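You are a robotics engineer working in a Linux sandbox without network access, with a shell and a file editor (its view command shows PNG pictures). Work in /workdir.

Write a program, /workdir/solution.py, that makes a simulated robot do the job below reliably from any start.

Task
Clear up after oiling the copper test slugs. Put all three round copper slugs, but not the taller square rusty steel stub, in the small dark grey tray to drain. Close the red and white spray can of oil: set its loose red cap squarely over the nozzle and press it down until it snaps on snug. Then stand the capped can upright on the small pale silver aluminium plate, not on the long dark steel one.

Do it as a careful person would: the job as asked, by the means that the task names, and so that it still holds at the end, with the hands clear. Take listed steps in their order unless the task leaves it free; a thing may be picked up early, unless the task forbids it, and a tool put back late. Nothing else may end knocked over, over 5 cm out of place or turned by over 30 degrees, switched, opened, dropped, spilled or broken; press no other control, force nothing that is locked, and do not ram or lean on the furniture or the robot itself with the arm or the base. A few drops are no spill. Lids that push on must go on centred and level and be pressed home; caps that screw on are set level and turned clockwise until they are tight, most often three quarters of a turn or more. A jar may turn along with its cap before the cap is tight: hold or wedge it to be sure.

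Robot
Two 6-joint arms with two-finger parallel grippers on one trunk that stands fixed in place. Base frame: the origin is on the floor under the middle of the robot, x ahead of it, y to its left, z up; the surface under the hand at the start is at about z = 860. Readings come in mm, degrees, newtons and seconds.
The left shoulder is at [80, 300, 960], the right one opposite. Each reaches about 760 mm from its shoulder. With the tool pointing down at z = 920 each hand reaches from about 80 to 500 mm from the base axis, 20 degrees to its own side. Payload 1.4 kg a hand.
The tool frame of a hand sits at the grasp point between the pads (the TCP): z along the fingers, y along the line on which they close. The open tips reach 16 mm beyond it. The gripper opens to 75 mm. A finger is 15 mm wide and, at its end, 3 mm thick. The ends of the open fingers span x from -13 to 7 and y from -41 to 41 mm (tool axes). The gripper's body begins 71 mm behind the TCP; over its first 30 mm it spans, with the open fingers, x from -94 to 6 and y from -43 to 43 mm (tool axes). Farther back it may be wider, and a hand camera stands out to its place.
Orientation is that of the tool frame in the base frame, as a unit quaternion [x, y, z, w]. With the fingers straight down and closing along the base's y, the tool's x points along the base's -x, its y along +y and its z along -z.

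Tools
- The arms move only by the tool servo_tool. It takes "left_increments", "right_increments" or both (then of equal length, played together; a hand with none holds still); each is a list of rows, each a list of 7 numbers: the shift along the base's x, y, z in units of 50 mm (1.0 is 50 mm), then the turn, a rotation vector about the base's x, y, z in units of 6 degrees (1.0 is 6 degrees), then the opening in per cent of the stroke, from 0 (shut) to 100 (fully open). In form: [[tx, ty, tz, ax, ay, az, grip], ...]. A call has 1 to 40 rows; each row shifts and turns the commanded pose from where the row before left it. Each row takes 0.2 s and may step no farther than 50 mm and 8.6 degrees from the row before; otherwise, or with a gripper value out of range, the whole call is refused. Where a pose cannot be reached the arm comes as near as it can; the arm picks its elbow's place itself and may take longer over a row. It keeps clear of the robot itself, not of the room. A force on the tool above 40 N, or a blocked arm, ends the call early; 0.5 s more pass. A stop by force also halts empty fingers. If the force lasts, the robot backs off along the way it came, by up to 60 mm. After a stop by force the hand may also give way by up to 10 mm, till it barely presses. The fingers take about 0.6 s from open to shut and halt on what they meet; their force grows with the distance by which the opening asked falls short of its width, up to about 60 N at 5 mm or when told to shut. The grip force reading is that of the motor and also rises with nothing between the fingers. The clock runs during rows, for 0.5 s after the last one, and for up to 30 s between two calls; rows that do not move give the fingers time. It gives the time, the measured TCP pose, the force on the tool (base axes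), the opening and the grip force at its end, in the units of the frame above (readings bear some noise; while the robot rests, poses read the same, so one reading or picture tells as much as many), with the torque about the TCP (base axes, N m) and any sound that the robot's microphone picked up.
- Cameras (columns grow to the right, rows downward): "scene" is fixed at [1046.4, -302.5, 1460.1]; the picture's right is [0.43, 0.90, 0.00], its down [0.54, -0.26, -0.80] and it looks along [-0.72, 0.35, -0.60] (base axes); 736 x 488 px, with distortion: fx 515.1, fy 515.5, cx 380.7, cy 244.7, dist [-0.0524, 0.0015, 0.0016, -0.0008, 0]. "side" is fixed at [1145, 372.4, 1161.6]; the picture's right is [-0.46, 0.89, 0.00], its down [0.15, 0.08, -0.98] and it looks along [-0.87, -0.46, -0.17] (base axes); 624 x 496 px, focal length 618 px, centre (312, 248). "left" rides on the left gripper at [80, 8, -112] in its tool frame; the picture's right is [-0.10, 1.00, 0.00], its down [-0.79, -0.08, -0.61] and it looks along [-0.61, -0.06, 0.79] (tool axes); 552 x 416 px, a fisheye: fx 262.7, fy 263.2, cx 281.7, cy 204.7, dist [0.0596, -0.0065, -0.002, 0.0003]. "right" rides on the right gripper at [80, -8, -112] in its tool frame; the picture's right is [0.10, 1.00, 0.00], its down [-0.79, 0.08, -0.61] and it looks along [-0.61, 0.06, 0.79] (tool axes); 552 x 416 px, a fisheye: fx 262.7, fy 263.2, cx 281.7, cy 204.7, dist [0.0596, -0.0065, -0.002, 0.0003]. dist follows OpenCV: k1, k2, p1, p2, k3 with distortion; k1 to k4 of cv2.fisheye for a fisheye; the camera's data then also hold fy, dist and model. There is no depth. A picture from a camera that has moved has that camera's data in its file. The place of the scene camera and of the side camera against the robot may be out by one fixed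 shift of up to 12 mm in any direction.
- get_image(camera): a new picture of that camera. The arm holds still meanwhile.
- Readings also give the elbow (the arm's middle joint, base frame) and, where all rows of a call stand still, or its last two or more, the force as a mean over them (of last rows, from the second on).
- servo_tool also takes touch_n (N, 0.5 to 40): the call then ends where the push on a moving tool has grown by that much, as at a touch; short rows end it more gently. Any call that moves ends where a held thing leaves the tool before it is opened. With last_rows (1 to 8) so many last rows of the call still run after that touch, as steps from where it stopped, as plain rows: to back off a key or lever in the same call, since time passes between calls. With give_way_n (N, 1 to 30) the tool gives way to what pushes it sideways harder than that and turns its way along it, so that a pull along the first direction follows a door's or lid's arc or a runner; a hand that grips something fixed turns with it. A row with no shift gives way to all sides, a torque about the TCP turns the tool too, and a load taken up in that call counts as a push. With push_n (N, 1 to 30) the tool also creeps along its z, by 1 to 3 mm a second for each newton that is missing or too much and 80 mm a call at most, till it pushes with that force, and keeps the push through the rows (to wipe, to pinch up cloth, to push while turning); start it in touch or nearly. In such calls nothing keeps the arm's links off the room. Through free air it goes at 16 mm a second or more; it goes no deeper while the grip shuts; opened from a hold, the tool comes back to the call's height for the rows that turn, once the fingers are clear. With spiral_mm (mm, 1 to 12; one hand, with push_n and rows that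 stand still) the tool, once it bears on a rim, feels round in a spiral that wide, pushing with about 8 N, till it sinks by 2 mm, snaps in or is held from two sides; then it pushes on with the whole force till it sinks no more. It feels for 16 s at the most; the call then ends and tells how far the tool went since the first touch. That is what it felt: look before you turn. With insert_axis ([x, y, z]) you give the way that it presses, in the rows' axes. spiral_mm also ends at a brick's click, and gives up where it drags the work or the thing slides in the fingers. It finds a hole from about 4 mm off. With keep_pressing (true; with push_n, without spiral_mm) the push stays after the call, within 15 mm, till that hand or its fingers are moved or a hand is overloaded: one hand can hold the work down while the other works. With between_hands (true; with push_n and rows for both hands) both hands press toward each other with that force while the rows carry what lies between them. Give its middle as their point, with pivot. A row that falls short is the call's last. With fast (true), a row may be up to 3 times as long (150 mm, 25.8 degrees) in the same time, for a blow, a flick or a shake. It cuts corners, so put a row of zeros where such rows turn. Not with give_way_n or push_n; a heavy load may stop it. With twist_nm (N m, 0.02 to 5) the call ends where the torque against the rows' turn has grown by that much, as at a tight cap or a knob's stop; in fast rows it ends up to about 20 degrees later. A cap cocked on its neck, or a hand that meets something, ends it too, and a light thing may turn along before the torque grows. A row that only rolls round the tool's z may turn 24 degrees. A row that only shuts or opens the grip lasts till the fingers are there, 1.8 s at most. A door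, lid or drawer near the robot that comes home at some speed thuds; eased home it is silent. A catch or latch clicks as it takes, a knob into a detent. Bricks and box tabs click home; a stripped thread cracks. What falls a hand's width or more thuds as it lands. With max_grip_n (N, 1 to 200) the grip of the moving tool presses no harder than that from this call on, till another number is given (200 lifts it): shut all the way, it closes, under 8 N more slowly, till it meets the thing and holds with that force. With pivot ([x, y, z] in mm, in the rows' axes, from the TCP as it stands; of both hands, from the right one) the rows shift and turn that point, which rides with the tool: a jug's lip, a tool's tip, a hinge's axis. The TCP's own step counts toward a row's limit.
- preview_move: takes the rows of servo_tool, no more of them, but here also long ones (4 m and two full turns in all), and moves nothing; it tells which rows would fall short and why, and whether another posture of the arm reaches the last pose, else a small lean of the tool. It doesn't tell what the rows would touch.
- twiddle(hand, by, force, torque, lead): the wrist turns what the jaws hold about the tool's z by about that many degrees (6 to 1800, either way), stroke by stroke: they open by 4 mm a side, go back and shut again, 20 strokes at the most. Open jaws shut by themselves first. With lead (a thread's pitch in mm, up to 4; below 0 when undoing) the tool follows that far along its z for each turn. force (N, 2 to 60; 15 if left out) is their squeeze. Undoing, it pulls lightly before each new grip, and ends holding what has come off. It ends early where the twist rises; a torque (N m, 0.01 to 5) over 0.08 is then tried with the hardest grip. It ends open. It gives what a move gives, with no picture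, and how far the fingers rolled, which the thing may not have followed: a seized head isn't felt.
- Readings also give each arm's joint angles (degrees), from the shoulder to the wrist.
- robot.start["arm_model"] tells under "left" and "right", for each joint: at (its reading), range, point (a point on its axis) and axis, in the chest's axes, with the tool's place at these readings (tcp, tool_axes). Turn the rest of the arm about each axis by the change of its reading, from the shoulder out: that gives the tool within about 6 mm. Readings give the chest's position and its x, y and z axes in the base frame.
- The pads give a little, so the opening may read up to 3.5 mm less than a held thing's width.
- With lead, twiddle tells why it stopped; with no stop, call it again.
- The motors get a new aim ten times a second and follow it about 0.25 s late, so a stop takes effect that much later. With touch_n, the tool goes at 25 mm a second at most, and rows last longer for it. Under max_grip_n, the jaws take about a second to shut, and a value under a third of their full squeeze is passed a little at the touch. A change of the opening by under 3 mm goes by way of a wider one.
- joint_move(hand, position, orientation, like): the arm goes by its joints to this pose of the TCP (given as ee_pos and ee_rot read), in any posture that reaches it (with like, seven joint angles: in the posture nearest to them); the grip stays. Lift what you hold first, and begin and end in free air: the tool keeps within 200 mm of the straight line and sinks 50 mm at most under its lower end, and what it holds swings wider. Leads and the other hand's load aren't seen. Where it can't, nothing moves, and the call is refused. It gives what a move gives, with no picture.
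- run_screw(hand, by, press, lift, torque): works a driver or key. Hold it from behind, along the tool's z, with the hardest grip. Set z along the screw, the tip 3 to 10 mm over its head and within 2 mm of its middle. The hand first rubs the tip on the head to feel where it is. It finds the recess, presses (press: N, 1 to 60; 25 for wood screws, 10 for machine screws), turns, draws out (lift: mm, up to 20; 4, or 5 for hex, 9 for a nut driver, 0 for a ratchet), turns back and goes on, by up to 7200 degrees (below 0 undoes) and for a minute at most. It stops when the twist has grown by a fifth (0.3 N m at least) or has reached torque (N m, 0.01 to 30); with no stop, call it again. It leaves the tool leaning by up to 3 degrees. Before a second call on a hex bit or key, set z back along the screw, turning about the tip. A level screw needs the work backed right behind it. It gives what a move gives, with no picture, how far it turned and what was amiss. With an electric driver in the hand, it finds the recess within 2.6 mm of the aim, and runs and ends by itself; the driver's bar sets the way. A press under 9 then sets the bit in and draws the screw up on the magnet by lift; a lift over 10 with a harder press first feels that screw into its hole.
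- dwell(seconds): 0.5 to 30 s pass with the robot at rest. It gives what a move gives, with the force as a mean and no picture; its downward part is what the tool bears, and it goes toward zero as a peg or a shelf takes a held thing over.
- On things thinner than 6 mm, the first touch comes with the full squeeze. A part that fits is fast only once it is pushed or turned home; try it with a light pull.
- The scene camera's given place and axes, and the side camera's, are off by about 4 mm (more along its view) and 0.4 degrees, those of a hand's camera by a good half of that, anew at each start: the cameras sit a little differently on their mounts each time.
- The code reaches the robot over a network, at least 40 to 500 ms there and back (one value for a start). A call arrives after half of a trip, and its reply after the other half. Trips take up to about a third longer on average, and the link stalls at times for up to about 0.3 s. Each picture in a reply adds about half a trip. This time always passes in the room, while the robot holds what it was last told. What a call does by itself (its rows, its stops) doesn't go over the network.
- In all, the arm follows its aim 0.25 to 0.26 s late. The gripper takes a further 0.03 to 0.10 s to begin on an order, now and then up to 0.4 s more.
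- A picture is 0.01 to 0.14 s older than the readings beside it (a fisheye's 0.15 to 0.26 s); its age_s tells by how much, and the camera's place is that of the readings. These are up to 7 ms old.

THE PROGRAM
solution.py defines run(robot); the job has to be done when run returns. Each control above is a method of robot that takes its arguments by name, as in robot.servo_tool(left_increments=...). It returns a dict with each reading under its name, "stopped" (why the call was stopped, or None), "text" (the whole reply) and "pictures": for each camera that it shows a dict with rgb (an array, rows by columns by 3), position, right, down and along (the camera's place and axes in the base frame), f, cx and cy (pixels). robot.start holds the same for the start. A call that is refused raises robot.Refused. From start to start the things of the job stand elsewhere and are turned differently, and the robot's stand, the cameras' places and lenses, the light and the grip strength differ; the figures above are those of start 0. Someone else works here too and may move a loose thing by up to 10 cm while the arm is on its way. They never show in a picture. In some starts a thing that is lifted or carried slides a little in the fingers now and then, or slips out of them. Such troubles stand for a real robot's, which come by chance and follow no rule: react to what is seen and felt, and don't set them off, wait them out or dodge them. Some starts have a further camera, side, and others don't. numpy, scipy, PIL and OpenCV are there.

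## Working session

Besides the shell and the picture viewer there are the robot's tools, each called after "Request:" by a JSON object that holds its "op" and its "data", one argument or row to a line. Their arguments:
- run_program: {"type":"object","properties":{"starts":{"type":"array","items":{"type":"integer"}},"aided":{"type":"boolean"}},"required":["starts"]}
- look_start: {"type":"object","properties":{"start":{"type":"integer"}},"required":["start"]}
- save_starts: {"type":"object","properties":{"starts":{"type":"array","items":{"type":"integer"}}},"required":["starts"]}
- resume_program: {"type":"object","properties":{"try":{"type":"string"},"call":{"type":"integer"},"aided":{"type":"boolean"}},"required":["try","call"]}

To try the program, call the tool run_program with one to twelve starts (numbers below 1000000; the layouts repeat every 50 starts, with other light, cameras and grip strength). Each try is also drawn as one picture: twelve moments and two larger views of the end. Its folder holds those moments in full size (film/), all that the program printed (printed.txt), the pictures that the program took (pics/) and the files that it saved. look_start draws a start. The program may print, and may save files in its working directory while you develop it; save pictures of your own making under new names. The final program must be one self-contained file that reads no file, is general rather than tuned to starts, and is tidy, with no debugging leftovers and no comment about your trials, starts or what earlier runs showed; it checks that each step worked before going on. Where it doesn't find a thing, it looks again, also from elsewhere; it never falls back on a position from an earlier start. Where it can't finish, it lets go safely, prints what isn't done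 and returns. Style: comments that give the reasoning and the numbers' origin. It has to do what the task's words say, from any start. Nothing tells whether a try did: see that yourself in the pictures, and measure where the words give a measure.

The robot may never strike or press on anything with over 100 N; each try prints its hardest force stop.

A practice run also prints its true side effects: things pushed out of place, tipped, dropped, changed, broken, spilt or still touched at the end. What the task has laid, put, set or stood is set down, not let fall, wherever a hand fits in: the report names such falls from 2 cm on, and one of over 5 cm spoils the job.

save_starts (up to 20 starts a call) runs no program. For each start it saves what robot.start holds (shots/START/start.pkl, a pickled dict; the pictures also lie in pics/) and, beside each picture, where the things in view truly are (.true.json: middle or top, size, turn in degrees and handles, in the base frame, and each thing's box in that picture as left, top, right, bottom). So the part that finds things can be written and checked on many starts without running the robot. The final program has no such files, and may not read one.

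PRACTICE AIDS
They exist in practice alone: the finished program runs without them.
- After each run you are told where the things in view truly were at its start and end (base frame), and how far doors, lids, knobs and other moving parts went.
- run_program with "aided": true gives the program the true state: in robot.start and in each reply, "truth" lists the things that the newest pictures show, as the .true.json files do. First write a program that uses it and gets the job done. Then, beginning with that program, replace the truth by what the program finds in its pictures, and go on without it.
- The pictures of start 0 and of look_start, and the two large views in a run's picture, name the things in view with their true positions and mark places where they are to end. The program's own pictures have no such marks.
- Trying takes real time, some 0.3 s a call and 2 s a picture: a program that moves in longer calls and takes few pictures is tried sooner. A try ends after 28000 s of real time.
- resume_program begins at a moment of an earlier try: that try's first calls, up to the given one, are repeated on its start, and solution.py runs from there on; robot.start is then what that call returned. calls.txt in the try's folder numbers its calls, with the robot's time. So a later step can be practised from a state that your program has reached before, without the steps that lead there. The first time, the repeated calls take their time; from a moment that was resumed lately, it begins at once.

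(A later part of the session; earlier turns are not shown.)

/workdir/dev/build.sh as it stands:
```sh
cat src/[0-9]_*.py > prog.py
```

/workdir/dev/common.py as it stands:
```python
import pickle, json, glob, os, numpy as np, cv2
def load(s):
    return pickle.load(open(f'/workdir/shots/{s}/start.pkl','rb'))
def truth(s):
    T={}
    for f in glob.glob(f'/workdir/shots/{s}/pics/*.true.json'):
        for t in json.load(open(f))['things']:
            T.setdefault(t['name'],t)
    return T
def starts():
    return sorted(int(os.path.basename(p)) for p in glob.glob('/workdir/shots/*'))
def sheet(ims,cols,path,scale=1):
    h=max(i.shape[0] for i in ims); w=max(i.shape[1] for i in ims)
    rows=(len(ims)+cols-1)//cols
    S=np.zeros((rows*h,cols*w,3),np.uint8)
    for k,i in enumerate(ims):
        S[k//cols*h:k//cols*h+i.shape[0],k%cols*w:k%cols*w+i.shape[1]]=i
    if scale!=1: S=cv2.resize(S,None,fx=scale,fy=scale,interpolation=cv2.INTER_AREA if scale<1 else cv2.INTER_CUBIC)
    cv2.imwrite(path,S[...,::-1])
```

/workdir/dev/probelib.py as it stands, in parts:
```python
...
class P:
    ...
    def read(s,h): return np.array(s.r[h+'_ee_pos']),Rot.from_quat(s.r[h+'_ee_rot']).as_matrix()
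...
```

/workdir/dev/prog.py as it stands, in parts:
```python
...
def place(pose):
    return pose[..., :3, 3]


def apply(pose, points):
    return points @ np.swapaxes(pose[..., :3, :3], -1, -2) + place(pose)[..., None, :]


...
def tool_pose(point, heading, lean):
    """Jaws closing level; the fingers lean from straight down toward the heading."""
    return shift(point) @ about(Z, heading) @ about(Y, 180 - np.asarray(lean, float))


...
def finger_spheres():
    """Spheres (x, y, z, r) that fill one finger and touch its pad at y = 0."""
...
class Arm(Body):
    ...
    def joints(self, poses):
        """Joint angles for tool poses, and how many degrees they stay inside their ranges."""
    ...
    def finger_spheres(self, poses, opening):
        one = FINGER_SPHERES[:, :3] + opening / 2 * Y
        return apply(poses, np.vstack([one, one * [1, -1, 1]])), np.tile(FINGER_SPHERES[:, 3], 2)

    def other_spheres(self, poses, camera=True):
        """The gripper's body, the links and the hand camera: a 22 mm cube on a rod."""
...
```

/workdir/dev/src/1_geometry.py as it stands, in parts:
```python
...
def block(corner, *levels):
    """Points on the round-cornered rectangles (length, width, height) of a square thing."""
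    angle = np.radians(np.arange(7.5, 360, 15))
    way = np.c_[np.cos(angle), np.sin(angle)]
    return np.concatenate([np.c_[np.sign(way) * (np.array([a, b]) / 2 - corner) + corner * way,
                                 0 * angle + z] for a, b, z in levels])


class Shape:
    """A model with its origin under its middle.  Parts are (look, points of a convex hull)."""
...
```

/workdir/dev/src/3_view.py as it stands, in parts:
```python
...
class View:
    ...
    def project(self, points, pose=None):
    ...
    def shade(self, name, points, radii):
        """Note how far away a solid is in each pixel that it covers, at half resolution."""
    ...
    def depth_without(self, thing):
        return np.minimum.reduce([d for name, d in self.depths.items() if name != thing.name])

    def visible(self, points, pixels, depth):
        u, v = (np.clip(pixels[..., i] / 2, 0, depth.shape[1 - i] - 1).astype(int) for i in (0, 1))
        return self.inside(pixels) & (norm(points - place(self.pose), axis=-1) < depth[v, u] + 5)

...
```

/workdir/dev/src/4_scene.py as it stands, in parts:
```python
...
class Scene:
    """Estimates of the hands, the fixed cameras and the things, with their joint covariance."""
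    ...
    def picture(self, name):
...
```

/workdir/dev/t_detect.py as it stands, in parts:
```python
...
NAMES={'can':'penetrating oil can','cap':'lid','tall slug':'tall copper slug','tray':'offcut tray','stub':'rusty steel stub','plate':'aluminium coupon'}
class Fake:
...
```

```bash
cd /workdir/dev; export OMP_NUM_THREADS=1 OPENBLAS_NUM_THREADS=1
python - <<'E'
p='src/1_geometry.py'; s=open(p).read()
old=s[s.index('TRAY = '):s.index('PLATE = ')]
new='''# The tray's rim is a light line, so its inner edge is the one that shows all the way round.
TRAY = Shape((160, 120, 35), [("tray", block(8, (153, 113, 35))),
                              ("tray", block(8, (152, 112, 0), (153, 113, 35)))], wall=5)
'''
s=s.replace(old,new); open(p,'w').write(s)
E
sh build.sh; time python t_detect.py "starts()" sec
```

```text
1 0.67/2 0.72/0 0.62/1 0.79/0 0.79/1 0.46/10 0.62/1 0.67/1 17.7s
5 0.57/1 0.59/2 0.67/2 0.75/2 0.69/1 0.63/255 0.72/2 0.58/7 15.2s
12 0.60/3 0.76/0 0.60/1 0.78/1 0.77/2 0.50/15 0.46/1 0.69/3 13.2s
13 0.64/1 0.62/1 0.79/1 0.79/1 0.78/1 0.51/2 0.60/1 0.42/122 13.4s
17 0.59/1 0.60/0 0.35/1 0.71/3 0.69/1 0.68/1 0.74/0 0.58/4 14.0s
22 0.52/0 0.78/1 0.78/1 0.80/0 0.76/1 0.53/356 0.62/2 0.71/2 13.3s
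29 0.59/0 0.75/1 0.59/1 0.80/0 0.74/1 0.49/416 0.57/1 0.73/3 11.3s
30 0.38/1 0.82/1 0.79/0 0.79/1 0.77/1 0.55/1 0.47/0 0.47/261 14.1s
31 0.59/1 0.80/2 0.81/1 0.78/1 0.25/232 0.60/12 0.60/1 0.75/3 10.8s
32 0.28/425 0.11/3 0.62/3 0.79/2 0.79/2 0.49/7 0.39/419 0.66/4 10.1s
36 0.42/1 0.79/2 0.77/0 0.78/2 0.75/1 0.51/278 0.65/1 0.73/2 14.2s
37 0.72/5 0.75/1 0.76/1 0.78/3 0.72/1 0.51/235 0.62/3 0.65/5 10.0s
39 0.64/3 0.47/1 0.71/0 0.77/2 0.70/2 0.52/269 0.73/2 0.57/2 13.5s
50 0.64/2 0.24/1 0.78/1 0.79/0 0.78/0 0.64/1 0.66/3 0.73/273 12.0s
54 0.66/1 0.82/2 0.79/1 0.76/0 0.71/2 0.48/1 0.57/33 0.68/2 16.3s
55 0.68/2 0.57/2 0.78/1 0.77/1 0.70/0 0.51/1 0.73/2 0.63/341 16.4s
56 0.77/4 0.75/1 0.56/1 0.79/1 0.77/0 0.56/2 0.64/3 0.60/250 11.5s
57 0.65/1 0.56/4 0.61/2 0.69/2 0.17/18 0.58/2 0.58/31 0.76/1 9.5s
58 0.71/2 0.80/1 0.74/1 0.78/2 0.77/0 0.55/392 0.56/3 0.69/1 13.6s
61 0.56/1 0.81/2 0.78/1 0.76/2 0.75/0 0.56/0 0.67/33 0.72/0 14.8s
63 0.74/2 0.79/1 0.77/1 0.78/2 0.74/1 0.46/1 0.68/37 0.67/3 14.5s
65 0.65/0 0.72/2 0.76/1 0.75/3 0.67/1 0.47/252 0.60/2 0.74/1 12.4s
66 0.68/0 0.81/0 0.78/1 0.77/1 0.77/1 0.47/16 0.64/1 0.67/0 16.2s
67 0.64/0 0.69/0 0.79/0 0.74/1 0.74/1 0.62/1 0.66/0 0.80/544 15.6s
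69 0.69/2 0.80/4 0.67/2 0.76/2 0.70/1 0.54/364 0.59/4 0.74/4 11.5s
122 0.53/2 0.77/3 0.78/3 0.79/0 0.77/1 0.48/358 0.69/3 0.73/4 11.3s
126 0.76/1 0.34/2 0.80/0 0.80/1 0.72/1 0.56/2 0.77/1 0.65/481 8.3s
133 0.59/2 0.76/3 0.66/0 0.75/1 0.23/239 0.57/366 0.58/3 0.72/4 10.3s
135 0.62/3 0.79/1 0.78/0 0.77/2 0.76/1 0.54/285 0.61/2 0.71/4 11.9s
136 0.65/1 0.80/1 0.79/1 0.79/1 0.76/0 0.50/0 0.72/33 0.71/1 11.4s
137 0.65/1 0.79/1 0.79/1 0.80/1 0.74/1 0.48/13 0.60/1 0.72/1 7.7s
138 0.52/0 0.79/1 0.77/1 0.78/1 0.78/0 0.47/226 0.63/1 0.74/1 10.9s
can cap tall s1 s2 tray stub plate
match [[0.28 0.11 0.35 0.51 0.17 0.46 0.39 0.42]
 [0.54 0.56 0.62 0.74 0.69 0.48 0.51 0.6 ]
 [0.64 0.74 0.77 0.77 0.75 0.57 0.62 0.69]]
err [[  1.55   1.53   0.77   1.22   0.83   1.37   2.13   3.02]
 [  3.13   2.75   1.83   2.4    2.33 269.87   4.25   6.96]]
second [[0.09 0.   0.32 0.   0.   0.55 0.43 0.46]
 [0.19 0.06 0.48 0.   0.   0.68 0.58 0.6 ]
 [0.3  0.1  0.53 0.   0.   0.74 0.71 0.73]] 12.151073470711708
real	8m14.837s
user	15m59.778s
sys	0m0.780s
```

```bash
cd /workdir/dev; export OMP_NUM_THREADS=1 OPENBLAS_NUM_THREADS=1; python t_detect.py "[5,13,22,30,32,55]"; cp ../view/a.png ../view/b.png;  python t_detect.py "[50,56,67,54,12,31]"
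```

```text
5 0.57/1 0.59/2 0.67/2 0.75/2 0.69/1 0.63/255 0.72/2 0.58/7 5.6s
13 0.64/1 0.62/1 0.79/1 0.79/1 0.78/1 0.51/2 0.60/1 0.42/122 4.8s
22 0.52/0 0.78/1 0.78/1 0.80/0 0.76/1 0.53/356 0.62/2 0.71/2 5.5s
30 0.38/1 0.82/1 0.79/0 0.79/1 0.77/1 0.55/1 0.47/0 0.47/261 5.3s
32 0.28/425 0.11/3 0.62/3 0.79/2 0.79/2 0.49/7 0.39/419 0.66/4 4.1s
55 0.68/2 0.57/2 0.78/1 0.77/1 0.70/0 0.51/1 0.73/2 0.63/341 6.5s
can cap tall s1 s2 tray stub plate
match [[0.28 0.11 0.62 0.75 0.69 0.49 0.39 0.42]
 [0.33 0.34 0.64 0.76 0.7  0.5  0.43 0.45]
 [0.55 0.6  0.78 0.79 0.76 0.52 0.61 0.6 ]]
err [[  1.1    1.23   0.98   1.27   0.74   4.62   1.84  64.38]
 [213.45   2.5    2.5    2.05   1.73 305.5  210.4  301.09]]
second [[0. 0. 0. 0. 0. 0. 0. 0.]
 [0. 0. 0. 0. 0. 0. 0. 0.]
 [0. 0. 0. 0. 0. 0. 0. 0.]] 5.29533052444458
50 0.64/2 0.24/1 0.78/1 0.79/0 0.78/0 0.64/1 0.66/3 0.73/273 4.4s
56 0.77/4 0.75/1 0.56/1 0.79/1 0.77/0 0.56/2 0.64/3 0.60/250 4.2s
67 0.64/0 0.69/0 0.79/0 0.74/1 0.74/1 0.62/1 0.66/0 0.80/544 5.9s
54 0.66/1 0.82/2 0.79/1 0.76/0 0.71/2 0.48/1 0.57/33 0.68/2 5.9s
12 0.60/3 0.76/0 0.60/1 0.78/1 0.77/2 0.50/15 0.46/1 0.69/3 4.9s
31 0.59/1 0.80/2 0.81/1 0.78/1 0.25/232 0.60/12 0.60/1 0.75/3 4.1s
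can cap tall s1 s2 tray stub plate
match [[0.59 0.24 0.56 0.74 0.25 0.48 0.46 0.6 ]
 [0.6  0.47 0.58 0.75 0.48 0.49 0.52 0.64]
 [0.64 0.76 0.79 0.78 0.75 0.58 0.62 0.71]]
err [[  1.75   1.06   0.68   0.73   1.35   1.6    2.03 126.47]
 [  3.61   1.75   0.9    1.07 116.96  13.9   18.03 408.38]]
second [[0. 0. 0. 0. 0. 0. 0. 0.]
 [0. 0. 0. 0. 0. 0. 0. 0.]
 [0. 0. 0. 0. 0. 0. 0. 0.]] 4.904611150423686
```

View /workdir/view/b.png

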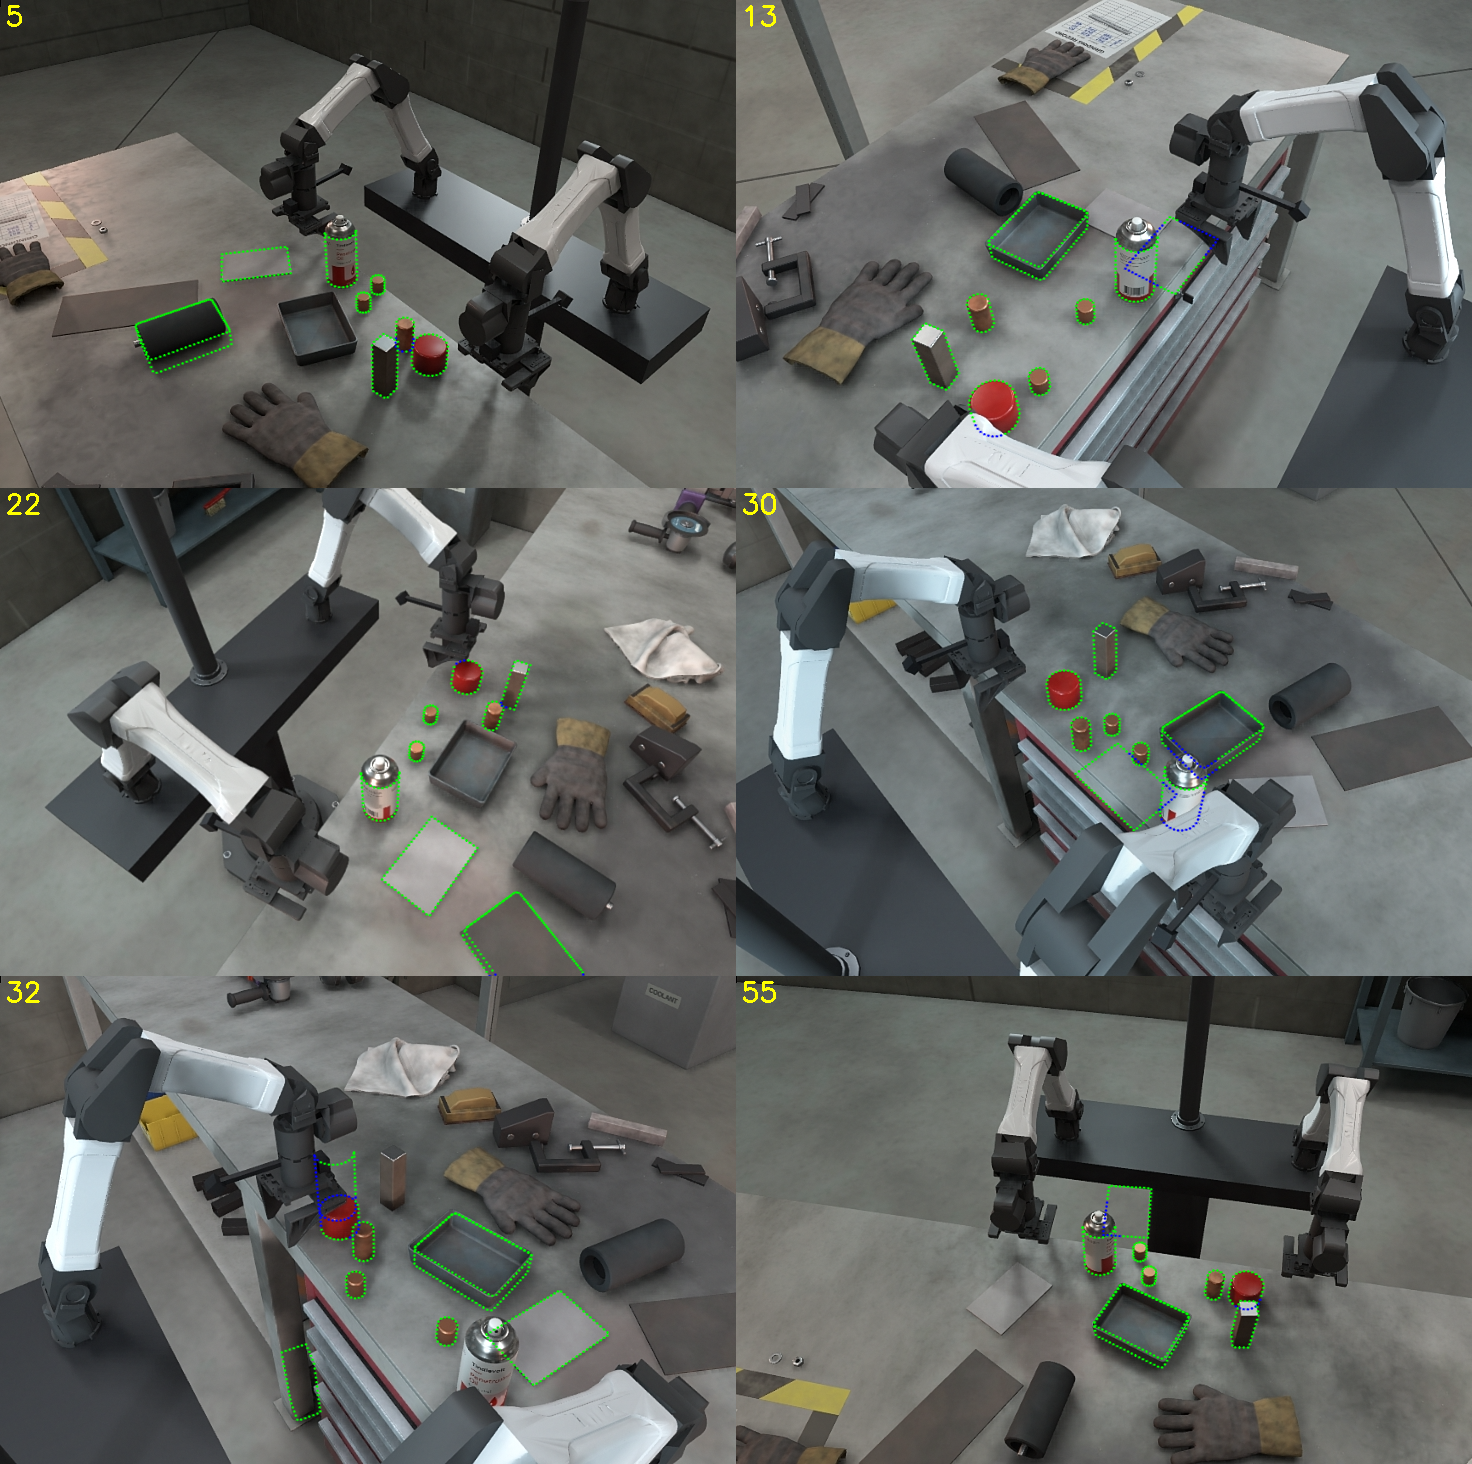

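View /workdir/view/a.png

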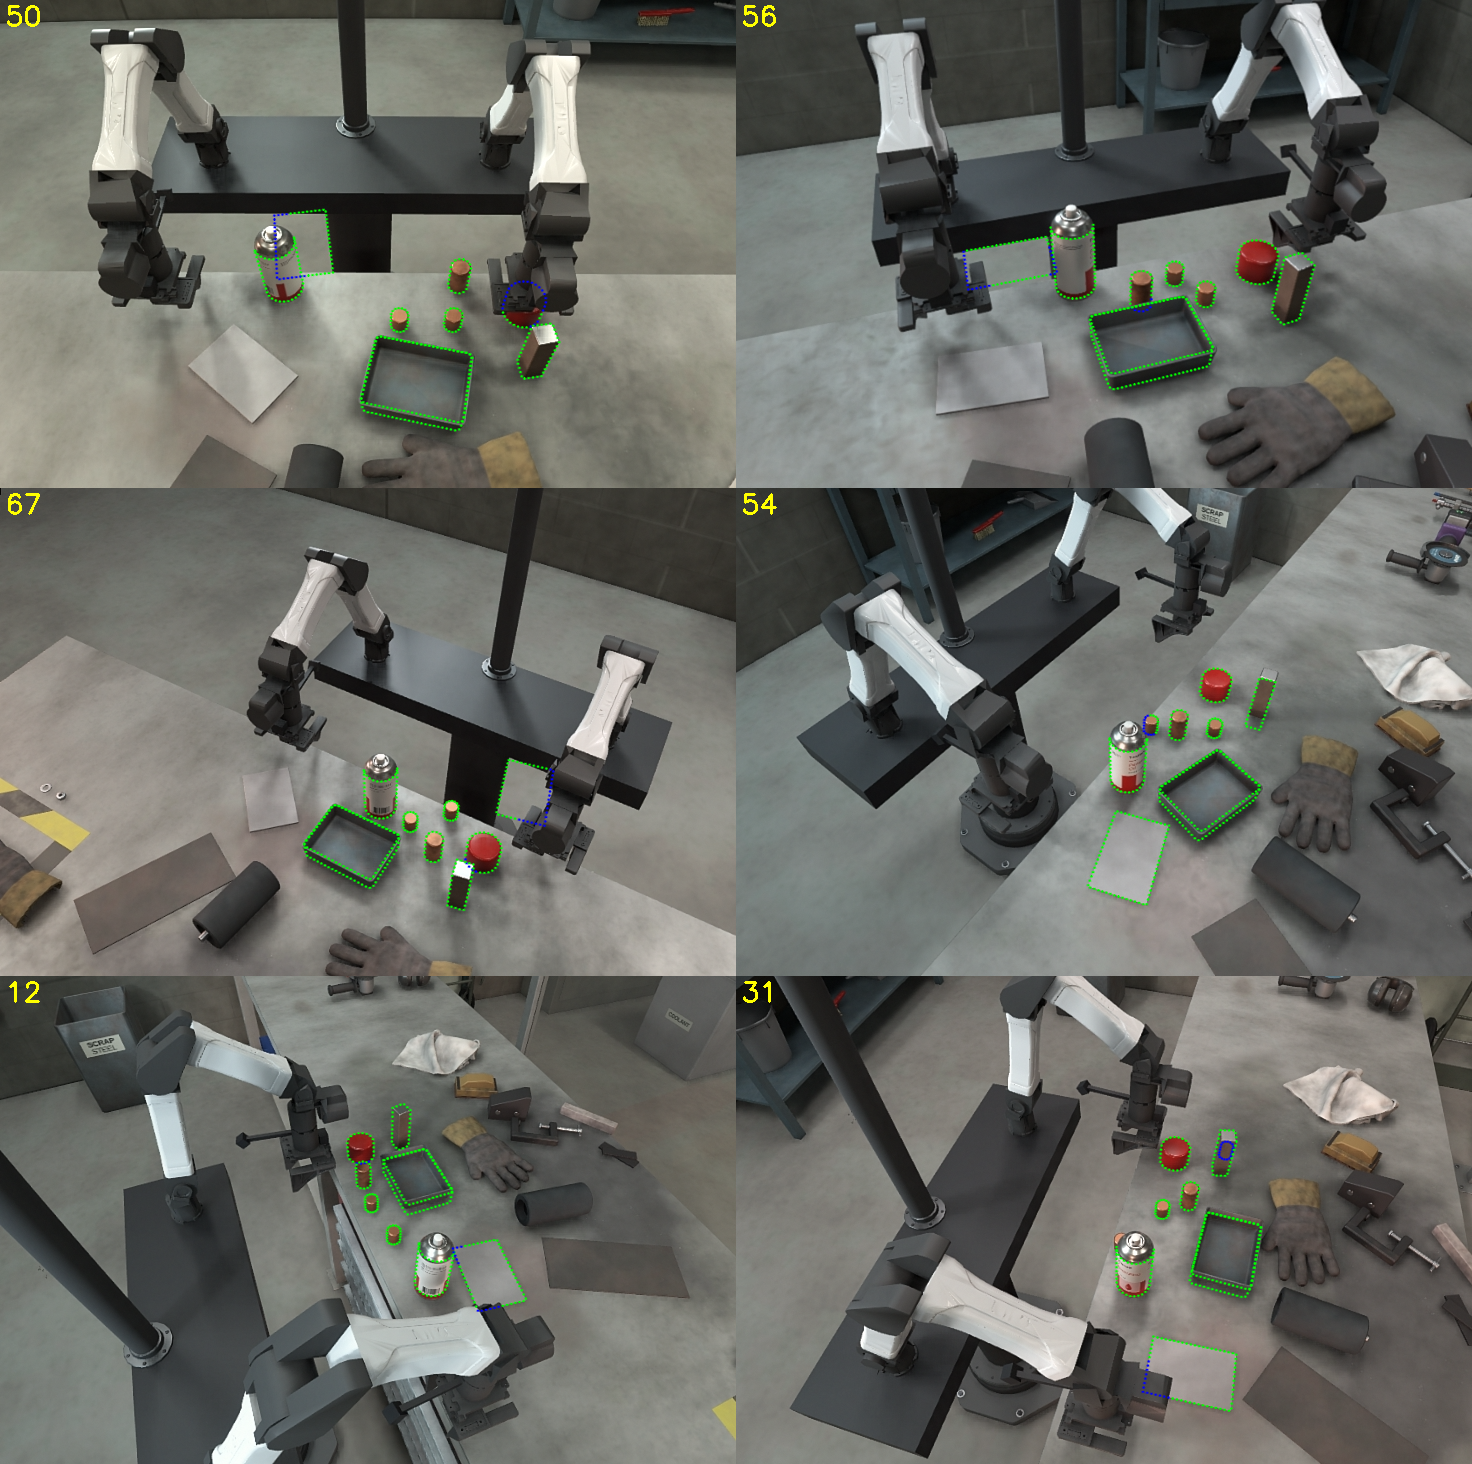

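```bash
cd /workdir/dev; export OMP_NUM_THREADS=1 OPENBLAS_NUM_THREADS=1
cat > t_park.py <<'E'
from t_detect import *
from multiprocessing import Pool
def pk(arm,yaw,r,z,lean,dh=0):
    a=np.radians(yaw*arm.side); return tool_pose(arm.base*[1,1,0]+[r*np.cos(a),r*np.sin(a),z],(yaw+dh)*arm.side,lean)
C=[(y,r,z,l) for y in (20,45,70,95) for r,z,l in ((230,1100,30),(300,1100,30),(300,1150,40))]
def f(s):
    sc=Scene(Fake(load(s)));T=truth(s); v=sc.picture('scene'); out=[]
    P=np.array([np.array(T[n]['centre'])+d for n in T if n in NAMES.values() or 'slug' in n for d in ([0,0,0],[15,15,0],[-15,-15,0])])
    for c in C:
        for a in sc.arms: a.pose=pk(a,*c)
        sc.shade(v); out.append(1-v.visible(P,v.project(P),v.depth_without(sc.can)).mean())
    return out
if __name__=='__main__':
    sc=Scene(Fake(load(0)))
    R=np.array(Pool(2).map(f,starts()))
    for c,r in zip(C,R.T): print(c,sc.arms[0].joints(pk(sc.arms[0],*c))[0].round(),'%.3f'%r.mean(),(r>0).sum())
    ims=[]
    for s,cam in ((30,'side'),(32,'side'),(13,'side'),(0,'side')):
        sc=Scene(Fake(load(s))); v=sc.picture(cam); im=v.rgb.copy()
        for a in sc.arms:
            for P,r in (a.finger_spheres(a.pose,75),a.other_spheres(a.pose)):
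                for p,q in zip(P,r): cv2.circle(im,tuple(v.project(p[None])[0].round().astype(int).tolist()),int(q*v.focal[0]/norm(p-place(v.pose))),(0,255,0),1)
        ims.append(im)
    sheet(ims,2,'../view/a.png')
    N={}
    for s in starts():
        for n,t in truth(s).items(): N.setdefault(n,[]).append(t['centre']+t['size'])
    for n,v in N.items(): print(n,len(v),np.min(v,0)[:3],np.max(v,0)[:3],v[0][3:])
E
python t_park.py
```

```text
(20, 230, 1100, 30) [ 20. -20.  81.  89.   0.   0.] 0.002 3
(20, 300, 1100, 30) [20. -7. 71. 85.  0.  0.] 0.002 3
(20, 300, 1150, 40) [ 20. -11.  66.  85.   0.   0.] 0.002 4
(45, 230, 1100, 30) [ 45. -20.  81.  89.  -0.  -0.] 0.002 3
(45, 300, 1100, 30) [45. -7. 71. 85. -0. -0.] 0.002 3
(45, 300, 1150, 40) [ 45. -11.  66.  85.   0.   0.] 0.002 3
(70, 230, 1100, 30) [ 70. -20.  81.  89.  -0.   0.] 0.002 3
(70, 300, 1100, 30) [70. -7. 71. 85. -0.  0.] 0.002 3
(70, 300, 1150, 40) [ 70. -11.  66.  85.   0.  -0.] 0.002 3
(95, 230, 1100, 30) [ 95. -20.  81.  89.   0.   0.] 0.002 3
(95, 300, 1100, 30) [95. -7. 71. 85.  0.  0.] 0.002 3
(95, 300, 1150, 40) [ 95. -11.  66.  85.   0.  -0.] 0.002 3Traceback (most recent call last):
  File "/workdir/dev/t_park.py", line 27, in <module>
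    for n,t in truth(s).items(): N.setdefault(n,[]).append(t['centre']+t['size'])
                                                                       ~^^^^^^^^
KeyError: 'size'
```

View /workdir/view/a.png

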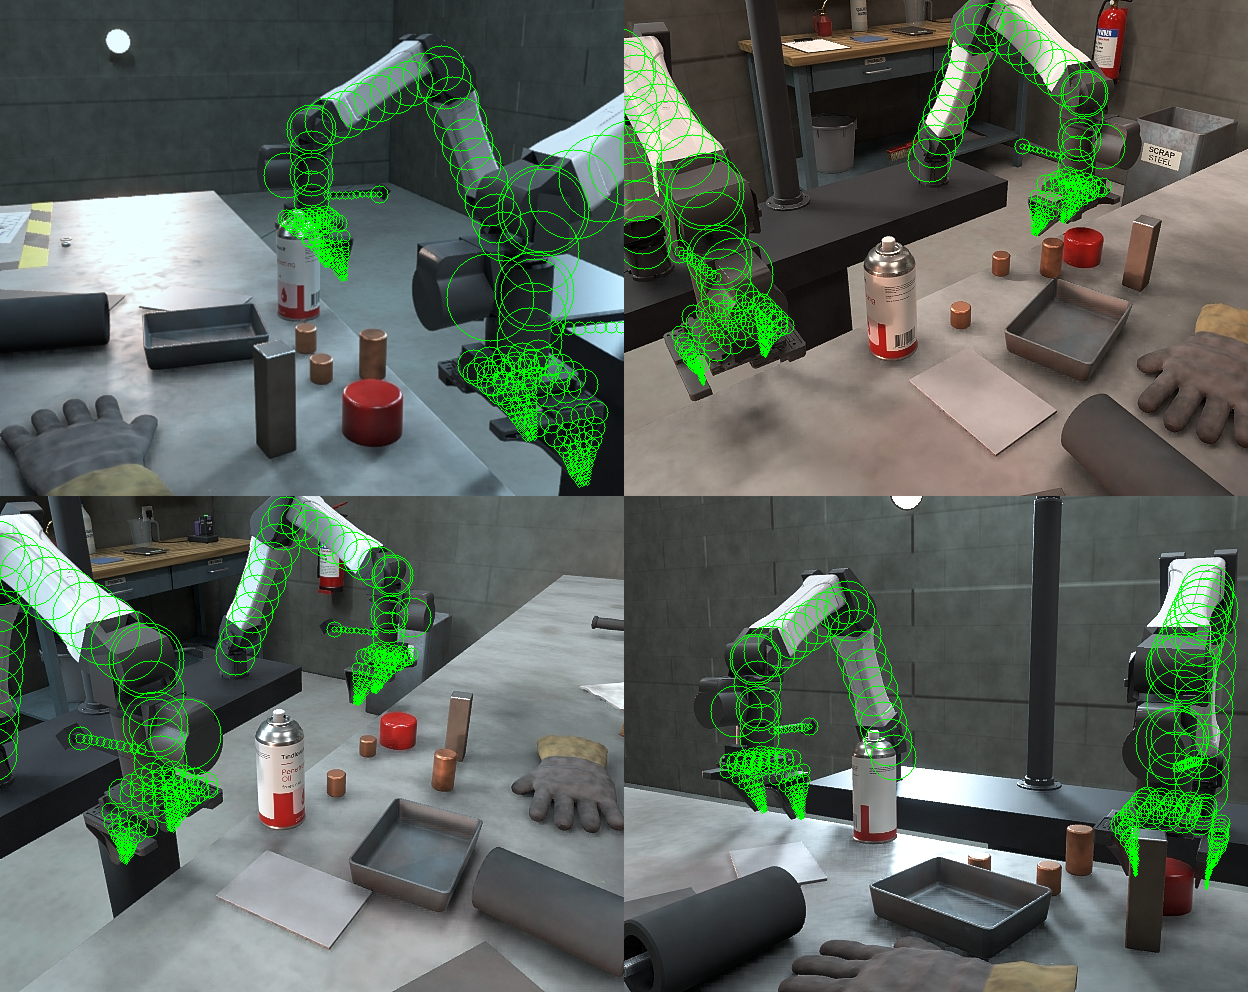

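```bash
cd /workdir/dev; export OMP_NUM_THREADS=1 OPENBLAS_NUM_THREADS=1
cat > t_park2.py <<'E'
from t_park import *
ims=[]
for s in (12,30,32):
    sc=Scene(Fake(load(s))); v=sc.picture('scene'); print(s,place(v.pose))
    for a in sc.arms: a.pose=pk(a,20,300,1100,30)
    sc.shade(v); d=cv2.resize(np.isfinite(v.depth_without(sc.can)).astype(np.uint8),(v.width,v.height)); im=v.rgb.copy(); im[d>0,1]=200; ims.append(cv2.resize(im,(500,340)))
for s,cam,k in ((30,'side',0),(32,'side',1),(13,'side',1),(0,'side',0),(0,'side',1),(30,'side',1)):
    sc=Scene(Fake(load(s))); v=sc.picture(cam); a=sc.arms[k]; c=v.project(apply(a.pose,np.array([[-30,0,-90.]])))[0]; h=170*v.focal[0]/norm(place(a.pose)-place(v.pose))
    M=np.array([[250/h,0,250-c[0]*250/h],[0,250/h,250-c[1]*250/h]]); im=cv2.warpAffine((255*(v.rgb/255.)**.6).astype(np.uint8),M,(500,500),flags=cv2.INTER_CUBIC)
    def pl(P,col):
        q=v.project(apply(a.pose,np.array(P,float)))@M[:,:2].T+M[:,2]; cv2.polylines(im,[q.round().astype(np.int32)],True,col,1)
    pl([[6,43,-71],[-94,43,-71],[-94,-43,-71],[6,-43,-71]],(0,255,0))
    for y in (-37.5,37.5): pl([[7,y,16],[-6,y,16],[-17.5,y,0],[-55,y,-50],[7,y,-50]],(255,255,0))
    pl([[-44,0,-166],[-44,0,-240],[-144,0,-240],[-144,0,-166]],(255,0,0))
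    ims.append(im)
sheet(ims,3,'../view/a.png')
E
python t_park2.py
```

```text
12 [ 233.5 -459.5 1644.2]
30 [ 117.3 -450.2 1691.4]
32 [ 120.4 -415.8 1612.3]
```

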